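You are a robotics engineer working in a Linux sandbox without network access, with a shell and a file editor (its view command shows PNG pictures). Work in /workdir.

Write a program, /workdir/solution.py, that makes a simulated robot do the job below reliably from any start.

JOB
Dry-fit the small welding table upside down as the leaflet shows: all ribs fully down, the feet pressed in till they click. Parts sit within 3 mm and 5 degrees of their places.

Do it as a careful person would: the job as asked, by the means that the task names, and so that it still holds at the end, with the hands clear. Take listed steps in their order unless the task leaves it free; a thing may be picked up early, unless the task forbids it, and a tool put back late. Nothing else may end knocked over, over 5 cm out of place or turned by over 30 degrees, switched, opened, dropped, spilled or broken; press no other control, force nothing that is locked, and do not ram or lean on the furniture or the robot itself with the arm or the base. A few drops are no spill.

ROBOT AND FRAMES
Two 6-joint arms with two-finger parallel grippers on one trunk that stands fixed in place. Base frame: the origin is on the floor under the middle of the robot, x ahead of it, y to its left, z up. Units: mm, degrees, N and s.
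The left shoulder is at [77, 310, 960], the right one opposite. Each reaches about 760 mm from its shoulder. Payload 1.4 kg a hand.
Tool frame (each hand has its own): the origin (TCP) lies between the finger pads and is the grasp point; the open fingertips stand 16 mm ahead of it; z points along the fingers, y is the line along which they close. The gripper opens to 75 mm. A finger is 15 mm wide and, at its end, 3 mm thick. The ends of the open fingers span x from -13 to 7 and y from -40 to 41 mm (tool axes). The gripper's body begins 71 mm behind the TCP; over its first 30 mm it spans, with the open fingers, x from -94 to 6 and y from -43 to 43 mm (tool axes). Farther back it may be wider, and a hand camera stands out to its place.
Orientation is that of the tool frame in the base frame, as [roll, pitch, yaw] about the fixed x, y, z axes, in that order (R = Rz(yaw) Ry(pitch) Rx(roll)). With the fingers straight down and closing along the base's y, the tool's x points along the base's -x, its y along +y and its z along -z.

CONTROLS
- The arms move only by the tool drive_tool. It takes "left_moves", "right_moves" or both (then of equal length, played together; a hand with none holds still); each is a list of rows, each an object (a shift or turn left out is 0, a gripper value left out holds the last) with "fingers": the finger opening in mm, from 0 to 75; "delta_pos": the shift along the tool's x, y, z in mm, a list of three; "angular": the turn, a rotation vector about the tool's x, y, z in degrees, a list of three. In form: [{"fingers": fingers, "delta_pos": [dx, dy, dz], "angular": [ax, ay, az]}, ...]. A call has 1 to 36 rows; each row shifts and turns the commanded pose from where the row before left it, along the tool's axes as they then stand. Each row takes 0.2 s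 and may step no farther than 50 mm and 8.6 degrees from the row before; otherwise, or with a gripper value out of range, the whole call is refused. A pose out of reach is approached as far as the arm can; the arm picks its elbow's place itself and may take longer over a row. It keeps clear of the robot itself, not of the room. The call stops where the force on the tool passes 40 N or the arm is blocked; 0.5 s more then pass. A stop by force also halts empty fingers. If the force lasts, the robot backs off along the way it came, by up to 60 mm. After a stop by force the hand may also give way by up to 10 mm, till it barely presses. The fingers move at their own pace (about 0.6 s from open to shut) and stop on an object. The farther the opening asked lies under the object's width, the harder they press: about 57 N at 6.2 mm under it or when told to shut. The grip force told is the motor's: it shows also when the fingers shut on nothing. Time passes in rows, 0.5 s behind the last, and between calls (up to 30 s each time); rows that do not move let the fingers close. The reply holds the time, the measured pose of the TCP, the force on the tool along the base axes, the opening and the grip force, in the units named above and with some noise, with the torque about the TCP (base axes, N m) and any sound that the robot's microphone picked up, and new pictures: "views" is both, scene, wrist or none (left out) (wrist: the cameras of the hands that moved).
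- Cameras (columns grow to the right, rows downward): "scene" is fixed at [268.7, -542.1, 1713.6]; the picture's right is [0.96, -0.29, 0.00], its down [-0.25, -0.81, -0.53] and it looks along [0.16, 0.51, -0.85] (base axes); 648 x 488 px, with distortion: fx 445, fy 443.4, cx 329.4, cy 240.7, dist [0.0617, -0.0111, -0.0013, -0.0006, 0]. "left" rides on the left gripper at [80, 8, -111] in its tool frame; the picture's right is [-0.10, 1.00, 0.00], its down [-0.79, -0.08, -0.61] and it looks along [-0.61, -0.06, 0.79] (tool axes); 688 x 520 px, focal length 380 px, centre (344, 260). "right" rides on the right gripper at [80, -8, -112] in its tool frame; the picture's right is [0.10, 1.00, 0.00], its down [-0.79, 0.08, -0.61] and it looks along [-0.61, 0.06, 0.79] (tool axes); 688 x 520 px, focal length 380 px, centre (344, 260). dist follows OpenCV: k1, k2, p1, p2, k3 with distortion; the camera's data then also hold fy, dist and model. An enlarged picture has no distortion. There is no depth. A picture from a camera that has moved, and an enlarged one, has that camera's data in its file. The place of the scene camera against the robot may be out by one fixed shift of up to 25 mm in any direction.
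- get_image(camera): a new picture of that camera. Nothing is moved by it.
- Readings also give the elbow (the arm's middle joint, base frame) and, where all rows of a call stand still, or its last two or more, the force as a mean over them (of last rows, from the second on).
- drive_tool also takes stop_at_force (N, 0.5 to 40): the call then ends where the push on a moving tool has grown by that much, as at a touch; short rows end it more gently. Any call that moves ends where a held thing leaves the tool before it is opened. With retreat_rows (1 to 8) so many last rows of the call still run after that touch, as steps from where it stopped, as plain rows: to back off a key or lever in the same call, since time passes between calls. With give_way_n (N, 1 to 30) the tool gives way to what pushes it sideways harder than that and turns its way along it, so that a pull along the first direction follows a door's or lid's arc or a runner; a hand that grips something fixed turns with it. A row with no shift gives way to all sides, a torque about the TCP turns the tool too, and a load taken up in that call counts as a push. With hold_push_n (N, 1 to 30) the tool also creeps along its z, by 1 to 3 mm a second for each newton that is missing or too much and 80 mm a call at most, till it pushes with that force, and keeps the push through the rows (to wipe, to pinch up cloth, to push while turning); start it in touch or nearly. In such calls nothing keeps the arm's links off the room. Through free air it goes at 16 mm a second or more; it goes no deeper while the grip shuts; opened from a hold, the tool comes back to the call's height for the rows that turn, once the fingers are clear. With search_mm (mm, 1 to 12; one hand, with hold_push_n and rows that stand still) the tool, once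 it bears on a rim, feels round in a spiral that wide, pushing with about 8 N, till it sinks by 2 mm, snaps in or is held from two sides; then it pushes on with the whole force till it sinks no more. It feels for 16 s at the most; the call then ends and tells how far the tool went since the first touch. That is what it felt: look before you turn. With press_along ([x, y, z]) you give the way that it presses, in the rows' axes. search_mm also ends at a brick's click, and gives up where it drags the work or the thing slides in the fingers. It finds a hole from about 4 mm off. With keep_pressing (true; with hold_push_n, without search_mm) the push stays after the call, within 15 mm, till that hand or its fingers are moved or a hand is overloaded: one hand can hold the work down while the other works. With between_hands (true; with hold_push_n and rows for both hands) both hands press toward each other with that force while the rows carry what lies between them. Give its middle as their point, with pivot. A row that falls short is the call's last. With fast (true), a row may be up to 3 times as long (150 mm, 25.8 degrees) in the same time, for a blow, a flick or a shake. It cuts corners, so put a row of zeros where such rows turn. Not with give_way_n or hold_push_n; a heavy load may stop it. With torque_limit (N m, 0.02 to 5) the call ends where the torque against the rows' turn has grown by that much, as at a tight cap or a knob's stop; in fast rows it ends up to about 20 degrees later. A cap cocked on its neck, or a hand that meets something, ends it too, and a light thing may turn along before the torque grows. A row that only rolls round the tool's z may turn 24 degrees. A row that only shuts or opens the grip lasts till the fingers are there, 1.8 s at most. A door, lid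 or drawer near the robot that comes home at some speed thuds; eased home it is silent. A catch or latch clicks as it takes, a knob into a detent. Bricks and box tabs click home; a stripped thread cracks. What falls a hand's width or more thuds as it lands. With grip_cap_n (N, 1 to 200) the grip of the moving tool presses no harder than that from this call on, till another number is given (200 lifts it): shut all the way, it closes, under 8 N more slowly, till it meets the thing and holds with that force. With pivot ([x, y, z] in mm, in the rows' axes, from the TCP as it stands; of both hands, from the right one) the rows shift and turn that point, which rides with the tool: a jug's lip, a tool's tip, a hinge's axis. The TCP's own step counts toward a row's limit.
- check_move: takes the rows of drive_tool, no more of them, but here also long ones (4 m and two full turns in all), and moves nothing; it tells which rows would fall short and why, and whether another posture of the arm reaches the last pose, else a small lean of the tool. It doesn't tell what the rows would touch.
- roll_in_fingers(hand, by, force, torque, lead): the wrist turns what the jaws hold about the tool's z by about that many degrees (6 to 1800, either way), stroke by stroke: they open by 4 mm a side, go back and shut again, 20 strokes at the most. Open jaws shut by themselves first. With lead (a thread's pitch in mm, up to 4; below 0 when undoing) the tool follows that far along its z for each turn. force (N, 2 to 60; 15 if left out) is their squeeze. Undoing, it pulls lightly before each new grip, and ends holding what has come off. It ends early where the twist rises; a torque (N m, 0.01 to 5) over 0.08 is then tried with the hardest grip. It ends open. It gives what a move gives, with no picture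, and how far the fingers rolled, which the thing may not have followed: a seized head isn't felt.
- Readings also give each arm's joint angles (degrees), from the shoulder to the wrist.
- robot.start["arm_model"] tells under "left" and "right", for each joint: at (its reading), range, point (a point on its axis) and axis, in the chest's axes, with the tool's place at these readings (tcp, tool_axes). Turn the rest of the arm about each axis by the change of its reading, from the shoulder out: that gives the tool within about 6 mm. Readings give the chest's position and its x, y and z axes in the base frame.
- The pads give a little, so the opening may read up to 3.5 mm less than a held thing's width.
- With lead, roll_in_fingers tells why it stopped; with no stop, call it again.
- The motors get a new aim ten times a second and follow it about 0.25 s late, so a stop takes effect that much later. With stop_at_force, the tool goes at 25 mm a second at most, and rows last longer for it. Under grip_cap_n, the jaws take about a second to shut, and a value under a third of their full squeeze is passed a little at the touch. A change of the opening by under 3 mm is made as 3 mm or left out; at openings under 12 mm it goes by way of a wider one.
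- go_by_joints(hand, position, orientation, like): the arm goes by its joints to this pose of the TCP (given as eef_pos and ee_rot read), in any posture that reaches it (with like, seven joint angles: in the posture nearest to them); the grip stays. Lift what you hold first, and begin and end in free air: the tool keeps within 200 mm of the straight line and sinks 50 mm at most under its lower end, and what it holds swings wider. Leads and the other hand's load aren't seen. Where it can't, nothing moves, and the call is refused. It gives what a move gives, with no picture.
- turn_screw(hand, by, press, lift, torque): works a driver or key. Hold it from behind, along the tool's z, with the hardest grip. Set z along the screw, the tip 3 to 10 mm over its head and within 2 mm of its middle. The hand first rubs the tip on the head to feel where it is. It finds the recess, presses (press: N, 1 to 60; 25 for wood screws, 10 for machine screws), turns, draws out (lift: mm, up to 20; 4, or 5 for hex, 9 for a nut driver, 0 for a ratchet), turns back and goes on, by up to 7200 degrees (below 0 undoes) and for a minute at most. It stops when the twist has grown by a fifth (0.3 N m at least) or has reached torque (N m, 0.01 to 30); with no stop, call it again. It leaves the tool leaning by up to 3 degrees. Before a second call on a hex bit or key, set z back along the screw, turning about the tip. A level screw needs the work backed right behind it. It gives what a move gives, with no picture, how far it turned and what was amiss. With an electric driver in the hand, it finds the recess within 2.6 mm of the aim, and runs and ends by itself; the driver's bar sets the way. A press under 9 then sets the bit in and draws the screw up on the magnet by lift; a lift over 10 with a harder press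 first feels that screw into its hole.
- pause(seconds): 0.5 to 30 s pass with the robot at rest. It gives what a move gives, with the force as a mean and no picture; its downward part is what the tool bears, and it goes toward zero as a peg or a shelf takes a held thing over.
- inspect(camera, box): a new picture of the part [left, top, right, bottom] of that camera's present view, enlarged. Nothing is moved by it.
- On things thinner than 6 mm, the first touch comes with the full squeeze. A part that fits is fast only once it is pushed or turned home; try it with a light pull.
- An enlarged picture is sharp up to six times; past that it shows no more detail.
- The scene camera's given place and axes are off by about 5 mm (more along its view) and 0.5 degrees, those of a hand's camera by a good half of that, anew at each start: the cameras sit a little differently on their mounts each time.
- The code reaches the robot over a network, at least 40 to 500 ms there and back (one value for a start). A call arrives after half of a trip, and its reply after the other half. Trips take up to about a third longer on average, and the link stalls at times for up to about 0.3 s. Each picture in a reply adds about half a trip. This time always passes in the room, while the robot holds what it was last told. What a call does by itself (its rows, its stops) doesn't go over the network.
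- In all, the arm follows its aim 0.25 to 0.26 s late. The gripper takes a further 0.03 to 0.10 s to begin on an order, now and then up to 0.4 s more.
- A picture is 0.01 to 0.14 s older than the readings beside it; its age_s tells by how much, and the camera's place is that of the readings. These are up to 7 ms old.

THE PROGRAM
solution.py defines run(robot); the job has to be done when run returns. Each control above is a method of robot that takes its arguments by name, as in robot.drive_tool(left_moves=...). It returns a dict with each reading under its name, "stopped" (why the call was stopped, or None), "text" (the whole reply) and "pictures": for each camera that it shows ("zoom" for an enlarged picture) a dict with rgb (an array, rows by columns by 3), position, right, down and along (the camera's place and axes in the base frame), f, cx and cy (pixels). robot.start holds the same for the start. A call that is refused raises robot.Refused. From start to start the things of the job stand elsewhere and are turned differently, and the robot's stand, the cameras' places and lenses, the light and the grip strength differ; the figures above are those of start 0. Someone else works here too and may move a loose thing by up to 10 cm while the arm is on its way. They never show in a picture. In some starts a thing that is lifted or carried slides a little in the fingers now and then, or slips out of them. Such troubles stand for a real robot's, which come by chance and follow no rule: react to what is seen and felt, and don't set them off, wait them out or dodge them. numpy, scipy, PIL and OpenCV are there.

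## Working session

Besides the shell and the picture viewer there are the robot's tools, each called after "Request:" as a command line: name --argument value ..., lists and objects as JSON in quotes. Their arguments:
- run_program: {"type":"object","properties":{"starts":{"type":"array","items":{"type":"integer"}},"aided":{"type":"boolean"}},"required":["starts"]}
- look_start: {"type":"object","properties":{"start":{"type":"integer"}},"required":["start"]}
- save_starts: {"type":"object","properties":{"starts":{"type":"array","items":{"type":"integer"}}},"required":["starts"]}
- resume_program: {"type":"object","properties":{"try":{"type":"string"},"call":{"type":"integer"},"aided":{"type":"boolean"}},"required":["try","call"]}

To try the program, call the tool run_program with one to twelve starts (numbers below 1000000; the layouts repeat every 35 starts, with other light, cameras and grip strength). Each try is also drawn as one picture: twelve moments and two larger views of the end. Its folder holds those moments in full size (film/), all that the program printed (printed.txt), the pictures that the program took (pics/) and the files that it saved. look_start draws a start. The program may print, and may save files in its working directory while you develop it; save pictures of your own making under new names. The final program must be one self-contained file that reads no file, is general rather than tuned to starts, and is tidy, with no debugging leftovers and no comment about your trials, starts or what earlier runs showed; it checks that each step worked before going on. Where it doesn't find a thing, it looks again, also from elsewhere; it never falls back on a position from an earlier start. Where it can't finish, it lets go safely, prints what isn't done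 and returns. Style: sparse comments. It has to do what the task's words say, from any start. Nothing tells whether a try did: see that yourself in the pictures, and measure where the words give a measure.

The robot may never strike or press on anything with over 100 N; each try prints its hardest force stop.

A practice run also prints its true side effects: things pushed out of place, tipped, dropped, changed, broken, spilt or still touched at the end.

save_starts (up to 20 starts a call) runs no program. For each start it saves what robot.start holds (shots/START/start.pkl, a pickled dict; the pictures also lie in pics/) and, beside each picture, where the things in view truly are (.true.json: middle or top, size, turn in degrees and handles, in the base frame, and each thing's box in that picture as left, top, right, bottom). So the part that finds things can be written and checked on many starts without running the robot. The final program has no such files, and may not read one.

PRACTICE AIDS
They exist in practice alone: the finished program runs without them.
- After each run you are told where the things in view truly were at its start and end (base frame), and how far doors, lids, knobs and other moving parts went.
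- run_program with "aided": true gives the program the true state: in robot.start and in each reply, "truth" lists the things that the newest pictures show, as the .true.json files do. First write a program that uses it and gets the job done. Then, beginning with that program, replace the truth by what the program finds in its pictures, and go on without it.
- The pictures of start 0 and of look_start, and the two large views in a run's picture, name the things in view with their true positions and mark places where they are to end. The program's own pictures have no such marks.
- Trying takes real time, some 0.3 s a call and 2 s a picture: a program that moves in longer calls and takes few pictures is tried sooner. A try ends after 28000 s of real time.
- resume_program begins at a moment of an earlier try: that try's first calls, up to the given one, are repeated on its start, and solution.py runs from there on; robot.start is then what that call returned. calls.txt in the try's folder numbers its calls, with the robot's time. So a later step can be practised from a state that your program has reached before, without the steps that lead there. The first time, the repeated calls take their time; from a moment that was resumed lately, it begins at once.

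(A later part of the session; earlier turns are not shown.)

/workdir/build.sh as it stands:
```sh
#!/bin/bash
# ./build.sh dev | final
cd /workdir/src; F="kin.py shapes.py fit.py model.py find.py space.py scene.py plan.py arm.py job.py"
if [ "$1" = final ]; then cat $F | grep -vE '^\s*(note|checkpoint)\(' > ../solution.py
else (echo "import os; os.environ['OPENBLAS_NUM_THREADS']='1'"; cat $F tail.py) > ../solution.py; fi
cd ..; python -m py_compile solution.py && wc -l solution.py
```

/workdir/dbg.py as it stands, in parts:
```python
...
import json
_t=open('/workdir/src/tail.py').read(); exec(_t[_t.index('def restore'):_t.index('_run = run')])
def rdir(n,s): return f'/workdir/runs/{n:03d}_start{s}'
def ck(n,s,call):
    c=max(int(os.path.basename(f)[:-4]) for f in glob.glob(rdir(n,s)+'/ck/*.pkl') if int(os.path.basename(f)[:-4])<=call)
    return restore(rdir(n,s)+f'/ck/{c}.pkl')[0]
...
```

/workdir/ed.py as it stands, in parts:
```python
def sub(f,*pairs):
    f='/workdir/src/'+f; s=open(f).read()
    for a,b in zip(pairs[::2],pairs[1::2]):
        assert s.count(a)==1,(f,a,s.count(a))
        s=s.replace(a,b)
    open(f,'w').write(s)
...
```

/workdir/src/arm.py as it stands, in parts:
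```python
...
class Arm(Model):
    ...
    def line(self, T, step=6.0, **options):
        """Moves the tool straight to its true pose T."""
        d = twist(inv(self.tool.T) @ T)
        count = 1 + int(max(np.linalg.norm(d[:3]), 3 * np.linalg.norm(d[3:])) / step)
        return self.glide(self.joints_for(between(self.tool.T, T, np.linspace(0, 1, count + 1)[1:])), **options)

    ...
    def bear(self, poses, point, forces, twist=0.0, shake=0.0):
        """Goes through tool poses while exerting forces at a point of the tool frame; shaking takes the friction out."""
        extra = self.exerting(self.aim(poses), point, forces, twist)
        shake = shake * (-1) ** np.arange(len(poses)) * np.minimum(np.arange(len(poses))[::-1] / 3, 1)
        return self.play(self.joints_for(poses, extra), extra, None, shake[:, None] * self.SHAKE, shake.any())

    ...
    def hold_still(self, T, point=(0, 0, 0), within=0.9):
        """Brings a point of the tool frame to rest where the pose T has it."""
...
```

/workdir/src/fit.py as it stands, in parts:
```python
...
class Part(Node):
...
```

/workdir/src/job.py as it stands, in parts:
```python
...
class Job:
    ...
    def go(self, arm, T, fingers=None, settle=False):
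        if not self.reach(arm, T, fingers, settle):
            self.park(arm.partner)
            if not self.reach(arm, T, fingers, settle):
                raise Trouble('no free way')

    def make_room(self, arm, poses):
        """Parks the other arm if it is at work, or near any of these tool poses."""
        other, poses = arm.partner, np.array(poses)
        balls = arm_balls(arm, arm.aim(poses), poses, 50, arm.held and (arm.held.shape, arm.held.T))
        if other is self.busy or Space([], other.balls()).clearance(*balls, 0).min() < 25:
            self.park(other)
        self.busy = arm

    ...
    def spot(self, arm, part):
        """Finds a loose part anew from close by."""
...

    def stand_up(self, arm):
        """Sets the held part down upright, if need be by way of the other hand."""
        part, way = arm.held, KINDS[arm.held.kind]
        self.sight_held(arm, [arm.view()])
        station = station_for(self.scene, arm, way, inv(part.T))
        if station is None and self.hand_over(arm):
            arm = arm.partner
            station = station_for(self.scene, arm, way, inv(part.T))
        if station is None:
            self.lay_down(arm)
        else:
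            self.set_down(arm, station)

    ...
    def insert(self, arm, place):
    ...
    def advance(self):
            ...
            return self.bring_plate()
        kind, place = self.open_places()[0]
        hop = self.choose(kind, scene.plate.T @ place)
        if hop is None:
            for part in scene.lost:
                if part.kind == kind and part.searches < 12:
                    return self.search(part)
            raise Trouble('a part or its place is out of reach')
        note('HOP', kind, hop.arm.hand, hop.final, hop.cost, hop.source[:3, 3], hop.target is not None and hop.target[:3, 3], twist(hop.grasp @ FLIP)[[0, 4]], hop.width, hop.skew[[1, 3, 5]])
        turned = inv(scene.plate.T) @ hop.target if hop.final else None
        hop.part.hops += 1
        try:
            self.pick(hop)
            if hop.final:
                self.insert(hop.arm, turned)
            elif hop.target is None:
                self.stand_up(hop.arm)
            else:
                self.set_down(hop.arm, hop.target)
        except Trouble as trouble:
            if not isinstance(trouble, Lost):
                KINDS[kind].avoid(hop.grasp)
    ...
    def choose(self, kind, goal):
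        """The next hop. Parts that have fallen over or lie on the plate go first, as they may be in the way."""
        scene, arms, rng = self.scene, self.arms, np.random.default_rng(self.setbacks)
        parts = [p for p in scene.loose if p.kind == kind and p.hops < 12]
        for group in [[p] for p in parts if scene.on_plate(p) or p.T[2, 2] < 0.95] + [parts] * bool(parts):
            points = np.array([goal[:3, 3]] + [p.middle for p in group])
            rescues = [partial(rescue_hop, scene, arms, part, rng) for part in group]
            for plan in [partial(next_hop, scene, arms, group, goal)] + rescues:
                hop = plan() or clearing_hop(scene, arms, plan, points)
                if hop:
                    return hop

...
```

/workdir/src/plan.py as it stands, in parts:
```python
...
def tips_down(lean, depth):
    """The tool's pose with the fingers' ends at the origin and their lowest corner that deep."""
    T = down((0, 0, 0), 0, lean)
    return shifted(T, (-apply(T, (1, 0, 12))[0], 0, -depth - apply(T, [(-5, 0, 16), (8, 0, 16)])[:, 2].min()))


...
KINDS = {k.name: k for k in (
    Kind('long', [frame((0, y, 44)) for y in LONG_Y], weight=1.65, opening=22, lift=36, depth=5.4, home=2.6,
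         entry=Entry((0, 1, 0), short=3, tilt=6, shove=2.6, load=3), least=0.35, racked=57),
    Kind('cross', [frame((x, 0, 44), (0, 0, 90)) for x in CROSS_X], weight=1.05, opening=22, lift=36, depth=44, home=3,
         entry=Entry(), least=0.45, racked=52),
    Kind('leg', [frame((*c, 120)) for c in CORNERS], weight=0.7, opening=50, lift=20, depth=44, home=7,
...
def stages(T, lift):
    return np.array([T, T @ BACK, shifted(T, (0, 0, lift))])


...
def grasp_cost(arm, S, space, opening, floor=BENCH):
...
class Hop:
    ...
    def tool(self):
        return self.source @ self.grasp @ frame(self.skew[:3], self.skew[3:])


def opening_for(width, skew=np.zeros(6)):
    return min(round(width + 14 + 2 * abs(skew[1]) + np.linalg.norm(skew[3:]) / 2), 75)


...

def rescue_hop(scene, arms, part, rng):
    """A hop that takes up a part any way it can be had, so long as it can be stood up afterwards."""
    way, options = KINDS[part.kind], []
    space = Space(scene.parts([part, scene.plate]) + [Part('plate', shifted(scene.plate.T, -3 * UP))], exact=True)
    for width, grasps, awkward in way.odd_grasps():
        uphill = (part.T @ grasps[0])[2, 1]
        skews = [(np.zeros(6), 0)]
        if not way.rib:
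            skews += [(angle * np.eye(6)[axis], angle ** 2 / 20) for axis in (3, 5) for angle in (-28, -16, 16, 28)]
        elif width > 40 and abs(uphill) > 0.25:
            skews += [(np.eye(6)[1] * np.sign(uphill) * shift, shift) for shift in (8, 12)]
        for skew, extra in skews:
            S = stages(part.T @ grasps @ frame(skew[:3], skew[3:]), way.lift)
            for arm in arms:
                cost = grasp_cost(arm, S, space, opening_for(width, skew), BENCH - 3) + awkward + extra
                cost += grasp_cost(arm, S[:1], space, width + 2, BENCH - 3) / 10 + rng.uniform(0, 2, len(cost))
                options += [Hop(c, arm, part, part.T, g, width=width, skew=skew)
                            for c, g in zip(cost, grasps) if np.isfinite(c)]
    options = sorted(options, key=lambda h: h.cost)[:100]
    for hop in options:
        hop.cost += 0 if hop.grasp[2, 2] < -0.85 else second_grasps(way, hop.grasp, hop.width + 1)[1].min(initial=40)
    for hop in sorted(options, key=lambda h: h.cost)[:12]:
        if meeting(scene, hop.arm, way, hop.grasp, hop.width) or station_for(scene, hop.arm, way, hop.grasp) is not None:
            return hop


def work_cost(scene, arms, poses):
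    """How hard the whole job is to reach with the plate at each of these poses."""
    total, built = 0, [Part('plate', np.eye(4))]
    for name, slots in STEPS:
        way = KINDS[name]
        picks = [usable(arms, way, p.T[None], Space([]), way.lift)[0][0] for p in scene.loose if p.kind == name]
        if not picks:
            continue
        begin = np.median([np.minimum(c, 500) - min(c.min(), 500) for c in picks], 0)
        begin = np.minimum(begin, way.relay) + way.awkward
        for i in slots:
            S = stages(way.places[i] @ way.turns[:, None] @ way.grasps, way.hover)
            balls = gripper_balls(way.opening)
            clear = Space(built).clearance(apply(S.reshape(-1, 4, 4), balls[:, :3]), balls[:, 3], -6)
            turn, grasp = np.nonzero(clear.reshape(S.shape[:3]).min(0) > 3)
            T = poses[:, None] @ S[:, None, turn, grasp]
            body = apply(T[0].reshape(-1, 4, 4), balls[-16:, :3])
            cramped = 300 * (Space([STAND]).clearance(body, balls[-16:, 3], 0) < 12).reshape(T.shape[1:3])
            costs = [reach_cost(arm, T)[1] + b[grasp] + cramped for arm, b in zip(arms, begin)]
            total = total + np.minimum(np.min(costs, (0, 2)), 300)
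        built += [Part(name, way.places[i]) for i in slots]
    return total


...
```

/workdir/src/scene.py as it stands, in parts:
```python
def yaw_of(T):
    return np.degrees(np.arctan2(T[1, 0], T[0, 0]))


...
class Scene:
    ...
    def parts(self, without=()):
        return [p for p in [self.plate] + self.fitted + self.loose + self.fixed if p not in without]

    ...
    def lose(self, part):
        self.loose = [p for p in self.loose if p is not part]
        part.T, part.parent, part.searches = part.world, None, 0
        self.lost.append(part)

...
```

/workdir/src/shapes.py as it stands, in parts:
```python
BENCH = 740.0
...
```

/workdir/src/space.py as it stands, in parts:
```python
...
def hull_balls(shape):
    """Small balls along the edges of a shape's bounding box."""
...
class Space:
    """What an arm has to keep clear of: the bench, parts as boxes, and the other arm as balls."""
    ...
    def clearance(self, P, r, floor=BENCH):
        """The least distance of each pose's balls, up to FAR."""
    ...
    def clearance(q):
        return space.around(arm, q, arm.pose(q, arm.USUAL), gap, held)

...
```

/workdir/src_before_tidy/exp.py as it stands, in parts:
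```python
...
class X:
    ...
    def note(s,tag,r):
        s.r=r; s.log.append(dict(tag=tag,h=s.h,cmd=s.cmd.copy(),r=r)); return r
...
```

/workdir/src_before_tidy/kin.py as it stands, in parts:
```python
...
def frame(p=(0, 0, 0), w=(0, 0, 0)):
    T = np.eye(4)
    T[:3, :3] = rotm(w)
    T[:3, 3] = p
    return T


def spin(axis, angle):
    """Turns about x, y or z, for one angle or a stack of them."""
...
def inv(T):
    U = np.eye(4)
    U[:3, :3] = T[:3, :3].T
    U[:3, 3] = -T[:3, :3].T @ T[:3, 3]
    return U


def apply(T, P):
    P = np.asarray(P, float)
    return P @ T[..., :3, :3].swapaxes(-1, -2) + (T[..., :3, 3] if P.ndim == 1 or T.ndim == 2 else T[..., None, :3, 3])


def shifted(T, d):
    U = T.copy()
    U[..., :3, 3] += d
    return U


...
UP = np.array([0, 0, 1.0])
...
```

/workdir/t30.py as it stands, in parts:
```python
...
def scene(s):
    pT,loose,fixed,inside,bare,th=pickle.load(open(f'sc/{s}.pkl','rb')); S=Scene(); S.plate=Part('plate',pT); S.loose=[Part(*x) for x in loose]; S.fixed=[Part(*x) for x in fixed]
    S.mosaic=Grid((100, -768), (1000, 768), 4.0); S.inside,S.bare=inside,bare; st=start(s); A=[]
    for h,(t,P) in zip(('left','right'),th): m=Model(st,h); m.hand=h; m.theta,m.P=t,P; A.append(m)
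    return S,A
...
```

```bash
cd /workdir; cp -r src src_before_drag; cat > /tmp/e2.py <<'EOF'
import sys; sys.path.insert(0,'/workdir')
from ed import sub
sub('plan.py', '''def rescue_hop(scene, arms, part, rng):
    """A hop that takes up a part any way it can be had, so long as it can be stood up afterwards."""
    way, options = KINDS[part.kind], []
    space = Space(scene.parts([part, scene.plate]) + [Part('plate', shifted(scene.plate.T, -3 * UP))], exact=True)
''', '''def beside(scene, part):
    """What the fingers have to keep clear of at a fallen part; they may touch the plate."""
    return Space(scene.parts([part, scene.plate]) + [Part('plate', shifted(scene.plate.T, -3 * UP))], exact=True)


def rescue_hop(scene, arms, part, rng):
    """A hop that takes up a part any way it can be had, so long as it can be stood up afterwards."""
    way, options, space = KINDS[part.kind], [], beside(scene, part)
''', '''def work_cost(''', '''class Drag(NamedTuple):
    """One arm touches a part with its tool at a pose in the part's frame, and draws it along by a shift."""
    arm: object
    part: Part
    touch: np.ndarray
    shift: np.ndarray


def freeing_drag(scene, arms, part, rng):
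    """A drag that makes room for the fingers on both sides of a rib which lies flat."""
    way, space = KINDS[part.kind], beside(scene, part)
    if not way.rib or abs(part.T[2, 1]) < 0.8 or part.hops > 7:
        return None
    face = frame(apply(part.T, (0, 0, -22)) + 2.5 * UP, (0, 0, yaw_of(part.T)))
    shifts = np.vstack([(face @ spin(2, np.arange(0, 360, 30)))[:, :3, 0] * far for far in np.geomspace(10, 170, 14)])
    swept = apply(part.T, hull_balls(way.shape)[:, :3]) + np.linspace(0, 1, 12)[:, None, None, None] * shifts[:, None]
    clear = np.array([Space(scene.parts([part]), exact=True).clearance(P, np.zeros(P.shape[1]), 0) for P in swept])
    inland = np.array([scene.inland(P).mean(1) for P in swept[[0, -1]]])
    shifts = shifts[(clear.min(0) > np.minimum(clear[0], 0) - 1.5) & (inland[1] > np.minimum(inland[0], 80))]
    moved = np.array([frame(shift) @ face for shift in shifts]).reshape(-1, 1, 4, 4)
    grasps = np.array([frame((u, 0, 0)) @ turn @ tips_down(lean, 4.6)
                       for u in (0, -35, 35) for turn in way.turns for lean in (-5, 10, 25, 45)])
    tight, wide = (np.min([grasp_cost(arm, stages(moved @ grasps, way.lift), space, opening, BENCH - 3) for arm in arms], (0, 2))
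                   for opening in (opening_for(44), 75))
    cost = tight + np.minimum(wide, 25) + np.linalg.norm(shifts, axis=1) / 12 + rng.uniform(0, 2, len(shifts))
    leans = np.array([0, 15, 30])
    touches = face @ spin(2, np.arange(0, 360, 30))[:, None] @ np.array([tips_down(lean, 0) for lean in leans])
    for i in np.argsort(cost)[:min(np.isfinite(cost).sum(), 20)]:
        S = np.vstack([stages(shifted(touches, share * shifts[i]), 30) for share in (0, 0.33, 0.67, 1)])
        effort = np.array([grasp_cost(arm, S, space, 24, BENCH - 3) + leans / 15 for arm in arms])
        a, *best = np.unravel_index(effort.argmin(), effort.shape)
        if effort.min() < 40:
            return Drag(arms[a], part, inv(part.T) @ touches[tuple(best)], shifts[i])


def work_cost(''')
sub('job.py', '''    def stand_up(self, arm):''', '''    def drag(self, arm, part, touch, shift):
        """Presses the fingertips on a lying rib and draws it along; it is then looked for anew."""
        tips, force = (1, 0, 16), -12 * UP
        self.make_room(arm, [part.T @ touch, shifted(part.T @ touch, shift)])
        self.go(arm, shifted(part.T @ touch, 30 * UP), 24, settle=True)
        self.spot(arm, part)
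        T = part.T @ touch
        arm.hold_still(shifted(T, 8 * UP), tips, 2)
        arm.line(T, step=2)
        arm.bear(np.array([T] * 4), tips, np.outer(np.linspace(0.25, 1, 4), force))
        for share in np.r_[np.linspace(0, 1, 4 + int(np.linalg.norm(shift) / 7))[1:], 1, 1]:
            pose = shifted(T, share * shift)
            if not arm.bear(np.array([pose] * 2), tips, force):
                break
            force[:2] = np.clip(force + 0.2 * (apply(pose, tips) - apply(arm.tool.T, tips)), -7, 7)[:2]
        part.T = shifted(part.T, (apply(arm.tool.T, tips) - apply(T, tips)) * (1, 1, 0))
        note('dragged', shift, apply(arm.tool.T, tips) - apply(T, tips), force)
        self.scene.lose(part)
        arm.line(shifted(pose, 30 * UP), step=4)

    def stand_up(self, arm):''', '''        note('HOP', kind, hop.arm.hand, hop.final''', '''        hop.part.hops += 1
        if isinstance(hop, Drag):
            return self.drag(*hop)
        note('HOP', kind, hop.arm.hand, hop.final''', '''if hop.final else None
        hop.part.hops += 1
''', '''if hop.final else None
''', '''            rescues = [partial(rescue_hop, scene, arms, part, rng) for part in group]
''', '''            rescues = [partial(way, scene, arms, part, rng) for way in (rescue_hop, freeing_drag) for part in group]
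''')
EOF
python /tmp/e2.py; ./build.sh dev; grep -n "^def shifted" -A6 src/kin.py; grep -n "def inland" -A4 src/scene.py;  grep -n "def at" -A8 src/find.py; cat > t85.py <<'EOF'
from dbg import *
import time
for n,s,c,kind in ((46,123,186,'long'),(43,93,183,'long'),(43,90,428,'cross')):
    j=ck(n,s,c); sc=j.scene; P=inv(sc.plate.T)
    for p in sc.loose:
        if p.kind==kind and p.T[2,2]<.9:
            t=time.time(); d=freeing_drag(sc,j.arms,p,np.random.default_rng(0)); print(s,np.round(p.middle),np.round(apply(P,p.middle)),d and (d.arm.hand,np.round(d.shift),np.round(P[:3,:3]@d.shift)),round(time.time()-t,1))
            if d:
                for k in (0.8,1,1.15):
                    T=p.T; p.T=shifted(T,d.shift*k); t=time.time(); h=rescue_hop(sc,j.arms,p,np.random.default_rng(0)); p.T=T; print('  ',k,h and round(h.cost,1),round(time.time()-t,1))
EOF
python t85.py
```

```text
2591 solution.py
53:def shifted(T, d):
54-    U = T.copy()
55-    U[..., :3, 3] += d
56-    return U
57-
58-
59-FLIP = np.diag([-1.0, 1.0, -1.0, 1.0])
55:    def inland(self, P):
56-        """How far inside the bench's outline these points lie."""
57-        return self.mosaic.at(self.inside, P)
58-
59-    def on_plate(self, part):
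14:    def at(self, values, xy):
15-        i = np.clip(np.round(self.index(xy)).astype(int), 0, np.array(self.size) - 1)
16-        return values[i[..., 0], i[..., 1]]
17-
18-    def rectify(self, view, z):
19-        """The view's log colours on the level z, and how well it sees each cell."""
20-        P = apply(inv(view.camera), np.dstack([self.xy, np.full(self.size, z)])).astype(np.float32)
21-        uv = view.pixels(P).astype(np.float32)
22-        distance = np.linalg.norm(P, axis=-1)
123 [401. 113. 742.] [ 62. 128.  -4.] ('left', array([-5., 23.,  0.]), array([-0., 24.,  0.])) 2.0
   0.8 23.6 1.3
   1 23.6 1.3
   1.15 23.6 1.3
93 [376.  22. 749.] [ 8. 46.  3.] ('left', array([ -1., -15.,   0.]), array([ -1., -15.,   0.])) 3.2
   0.8 22.6 1.3
   1 22.6 1.2
   1.15 22.6 1.2
90 [ 490. -228.  743.] [-177.  -13.   -3.] ('right', array([109.,  11.,   0.]), array([   3., -110.,    0.])) 0.9
   0.8 27.0 0.9
   1 25.4 0.9
   1.15 26.1 0.8
```

```bash
cd /workdir; ls runs/043_start90/ck | sort -n | tr '\n' ' '; echo '{"most":20,"resume":["046_start123/ck/186","043_start93/ck/183"]}' > conf.json
```

```text
75.pkl 88.pkl 150.pkl 178.pkl 203.pkl 228.pkl 254.pkl 265.pkl 278.pkl 292.pkl 319.pkl 347.pkl 374.pkl 399.pkl 428.pkl 476.pkl 524.pkl 572.pkl 620.pkl 668.pkl 716.pkl 764.pkl 812.pkl 860.pkl 908.pkl 956.pkl 
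```

Request:
resume_program --try "046_start123" --call 186

```text
start 123: the program ran to its end; ended at 2190 s after 531 calls; force stops 0; side effects: none; picture: runs/049_start123/film.png
truly, at the start (base frame, mm): slotted table plate middle [481.0, -38.0, 743.0], turned 10.0 degrees; long tabbed rib middle [489.0, 347.0, 773.0], turned 3.0 degrees; long tabbed rib middle [492.0, 311.0, 773.0], turned 3.0 degrees; long tabbed rib middle [494.0, 275.0, 773.0], turned 3.0 degrees; long tabbed rib middle [496.0, 239.0, 773.0], turned 3.0 degrees; short cross rib middle [515.0, -205.0, 770.0], turned 1.0 degrees; short cross rib middle [515.0, -241.0, 770.0], turned 1.0 degrees; short cross rib middle [516.0, -277.0, 770.0], turned 1.0 degrees; short cross rib middle [517.0, -313.0, 770.0], turned 1.0 degrees; short cross rib middle [517.0, -349.0, 770.0], turned 1.0 degrees; short cross rib middle [518.0, -385.0, 770.0], turned 1.0 degrees; square tube leg middle [594.0, 155.0, 800.0], turned 25.0 degrees; square tube leg middle [539.0, 425.0, 800.0], turned 158.0 degrees; square tube leg middle [269.0, 258.0, 800.0], turned 172.0 degrees; square tube leg middle [394.0, 480.0, 800.0], turned -154.0 degrees; push-in foot middle [648.0, -264.0, 752.0], turned -101.0 degrees
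truly, at the end (base frame, mm): slotted table plate middle [378.0, -34.0, 743.0], turned 10.0 degrees; long tabbed rib middle [364.0, 50.0, 765.0], turned -170.0 degrees; long tabbed rib middle [370.0, 15.0, 765.0], turned 10.0 degrees; long tabbed rib middle [392.0, -118.0, 765.0], turned 10.0 degrees; long tabbed rib middle [386.0, -82.0, 765.0], turned 10.0 degrees; short cross rib middle [281.0, -51.0, 768.0], turned 100.0 degrees; short cross rib middle [245.0, -57.0, 768.0], turned 100.0 degrees; short cross rib middle [411.0, -29.0, 768.0], turned 100.0 degrees; short cross rib middle [346.0, -40.0, 768.0], turned 100.0 degrees; short cross rib middle [511.0, -11.0, 768.0], turned 100.0 degrees; short cross rib middle [476.0, -17.0, 768.0], turned 100.0 degrees; square tube leg middle [252.0, 13.0, 806.0], turned -81.0 degrees; square tube leg middle [273.0, -120.0, 806.0], turned 100.0 degrees; square tube leg middle [504.0, -81.0, 806.0], turned 100.0 degrees; square tube leg middle [483.0, 52.0, 806.0], turned -170.0 degrees; push-in foot middle [252.0, 13.0, 866.0], turned 9.0 degrees
```

Request:
resume_program --try "043_start93" --call 183 --aided true

```text
start 93: the program ran to its end; ended at 2324 s after 600 calls; force stops 0; side effects: none; picture: runs/050_start93/film.png
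truly, at the start (base frame, mm): slotted table plate middle [465.0, -52.0, 743.0], turned 179.0 degrees; long tabbed rib middle [376.0, 247.0, 773.0], turned 5.0 degrees; long tabbed rib middle [379.0, 211.0, 773.0], turned 5.0 degrees; long tabbed rib middle [382.0, 175.0, 773.0], turned 5.0 degrees; long tabbed rib middle [385.0, 139.0, 773.0], turned 5.0 degrees; short cross rib middle [504.0, -234.0, 770.0], turned 28.0 degrees; short cross rib middle [521.0, -265.0, 770.0], turned 28.0 degrees; short cross rib middle [538.0, -297.0, 770.0], turned 28.0 degrees; short cross rib middle [555.0, -329.0, 770.0], turned 28.0 degrees; short cross rib middle [572.0, -360.0, 770.0], turned 28.0 degrees; short cross rib middle [590.0, -392.0, 770.0], turned 28.0 degrees; square tube leg middle [506.0, 347.0, 800.0], turned 113.0 degrees; square tube leg middle [567.0, 333.0, 800.0], turned -61.0 degrees; square tube leg middle [616.0, 181.0, 800.0], turned -60.0 degrees; square tube leg middle [337.0, 494.0, 800.0], turned -54.0 degrees; push-in foot middle [419.0, -520.0, 752.0], turned -115.0 degrees
truly, at the end (base frame, mm): slotted table plate middle [361.0, -22.0, 743.0], turned 179.0 degrees; long tabbed rib middle [363.0, 63.0, 765.0], turned -1.0 degrees; long tabbed rib middle [362.0, 27.0, 765.0], turned -1.0 degrees; long tabbed rib middle [359.0, -107.0, 765.0], turned -1.0 degrees; long tabbed rib middle [359.0, -71.0, 765.0], turned -1.0 degrees; short cross rib middle [394.0, -23.0, 768.0], turned 89.0 degrees; short cross rib middle [328.0, -21.0, 768.0], turned 89.0 degrees; short cross rib middle [496.0, -25.0, 768.0], turned 89.0 degrees; short cross rib middle [460.0, -25.0, 768.0], turned 89.0 degrees; short cross rib middle [262.0, -20.0,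 768.0], turned 89.0 degrees; short cross rib middle [226.0, -19.0, 768.0], turned 89.0 degrees; square tube leg middle [245.0, 48.0, 806.0], turned -1.0 degrees; square tube leg middle [476.0, -92.0, 806.0], turned -91.0 degrees; square tube leg middle [242.0, -87.0, 806.0], turned 89.0 degrees; square tube leg middle [479.0, 42.0, 806.0], turned -91.0 degrees; push-in foot middle [479.0, 42.0, 866.0], turned -92.0 degrees
```

```bash
cd /workdir; for d in runs/049_* runs/050_*; do echo $d; grep -E 'dragged|SEEK|TROUBLE|CRASH|offered|END' $d/log.txt | cut -c1-130; grep -c 'heard: snap' $d/log.txt; done
```

```text
runs/049_start123
199 580 dragged [-4.1 18.8 0.0] [-6.1 16.7 -2.9] [2.1 4.1 -12.0]
213 628 SEEK long 612.97 0.92 0 [398.5 128.2 742.8] 89.70
228 702 offered 0.95 129.03 [3.3 0.0 -0.4 1.8 1.2 -0.3] #70
533 1639 TROUBLE Lost leg insert
547 1691 SEEK leg 143.83 0.82 0 [546.8 175.9 801.7] 0.51
717 2188 END cpu 82.72
4
runs/050_start93
195 574 dragged [-1.2 -12.4 0.0] [-0.7 -14.0 0.9] [-1.4 -3.0 -12.0]
209 619 SEEK long 566.36 0.94 0 [374.3 7.6 748.5] 89.97
222 690 offered 0.92 96.43 [-0.0 0.2 2.2 0.7 -0.1 0.1] #65
516 1549 TROUBLE Snag('a leg stands on its open end') [<FrameSummary file solution.py, line 2178 in pick>] 
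530 1604 offered 0.94 73.39 [-0.1 2.7 -3.0 -0.1 -1.1 -0.1] #162
783 2323 END cpu 76.54
4
```

```bash
cd /workdir; cat src/exp_slip.py; grep -h -B3 'left the tool' runs/0{36,37,38,40,46}_start*/log.txt | grep -E 'left the tool| go | gripped|poised' | cut -c1-70 | head -0; for n in 036 037 038 040 046; do for d in runs/${n}_start*; do awk '/ gripped /{t=$2;c=$1;g=0} / go /{g++} /left the tool/{printf "%d/%d ", $2-t, $1-c}' $d/log.txt; done; done; echo; awk '/ gripped /{t=$2} / go /{if(t&&!g){g=1}} / poised /{if(t){printf "%d ", $2-t; t=0}}' runs/046_start114/log.txt
```

```text
def inject(robot):
    rng = np.random.default_rng(int(abs(robot.start['left_eef_pos'][0] * 1000 + robot.start['right_eef_pos'][1] * 77)) + CONF.get('seed', 0))
    take, drive, doom = Job.take, Arm.drive, {}
    def doomed(self, hop):
        first = hop.part.parent is None and hop.part.hops <= 1
        take(self, hop)
        doom.clear()
        if first and rng.random() < CONF['p'].get(hop.part.kind, 0):
            doom[hop.arm] = int(rng.uniform(4, 22) if rng.random() < .6 else rng.uniform(22, 50))
    def slipping(self, rows, shaken=False, **o):
        if self.held and self in doom:
            n = doom[self]
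            if n < len(rows):
                del doom[self]
                rows = rows[:n + 3]; rows[n]['fingers'] = min(round(self.gap + 14), 75)
                self.read(self.robot.drive_tool(**{self.hand + '_moves': rows}))
                part = self.let_go()
                note('FORCED', part.kind, part.middle)
                self.sync(); self.line(self.tool.T @ BACK); self.grip(0)
                raise Lost(part)
            doom[self] -= len(rows)
        return drive(self, rows, shaken, **o)
    Job.take, Arm.drive = doomed, slipping


def experiment(robot, job=None):
    if CONF.get('p'): inject(robot)
    job = job or Job(robot)
    job.assemble(); job.finish()
5/2 2/1 8/2 2/1 4/2 4/2 4/2 2/1 7/2 4/2 11/2 6/4 4/2 4/2 4/2 6/2 2/1 5/2 3/1 3/2 4/2 3/1 7/2 4/2 6/4 7/2 5/2 
27 24 17 19 23 16 14 21 19 19 29 18 26 25 24 25 25 24 
```

```bash
cd /workdir; sed -i "s/^    if CONF.get('p'): inject(robot)/    if CONF.get('p'): inject(robot)\n    if CONF.get('ribs'): del STEPS[3:]/" src/exp_slip.py; echo '{"most":12,"ribs":1,"exp":"/workdir/src/exp_slip.py","p":{"long":0.45,"cross":0.3}}' > conf.json; sed -i 's|/ offered /{printf "H "}|/ offered /{printf "H "} / dragged /{printf "D "}|' R; ./build.sh dev
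```

```text
2591 solution.py
```

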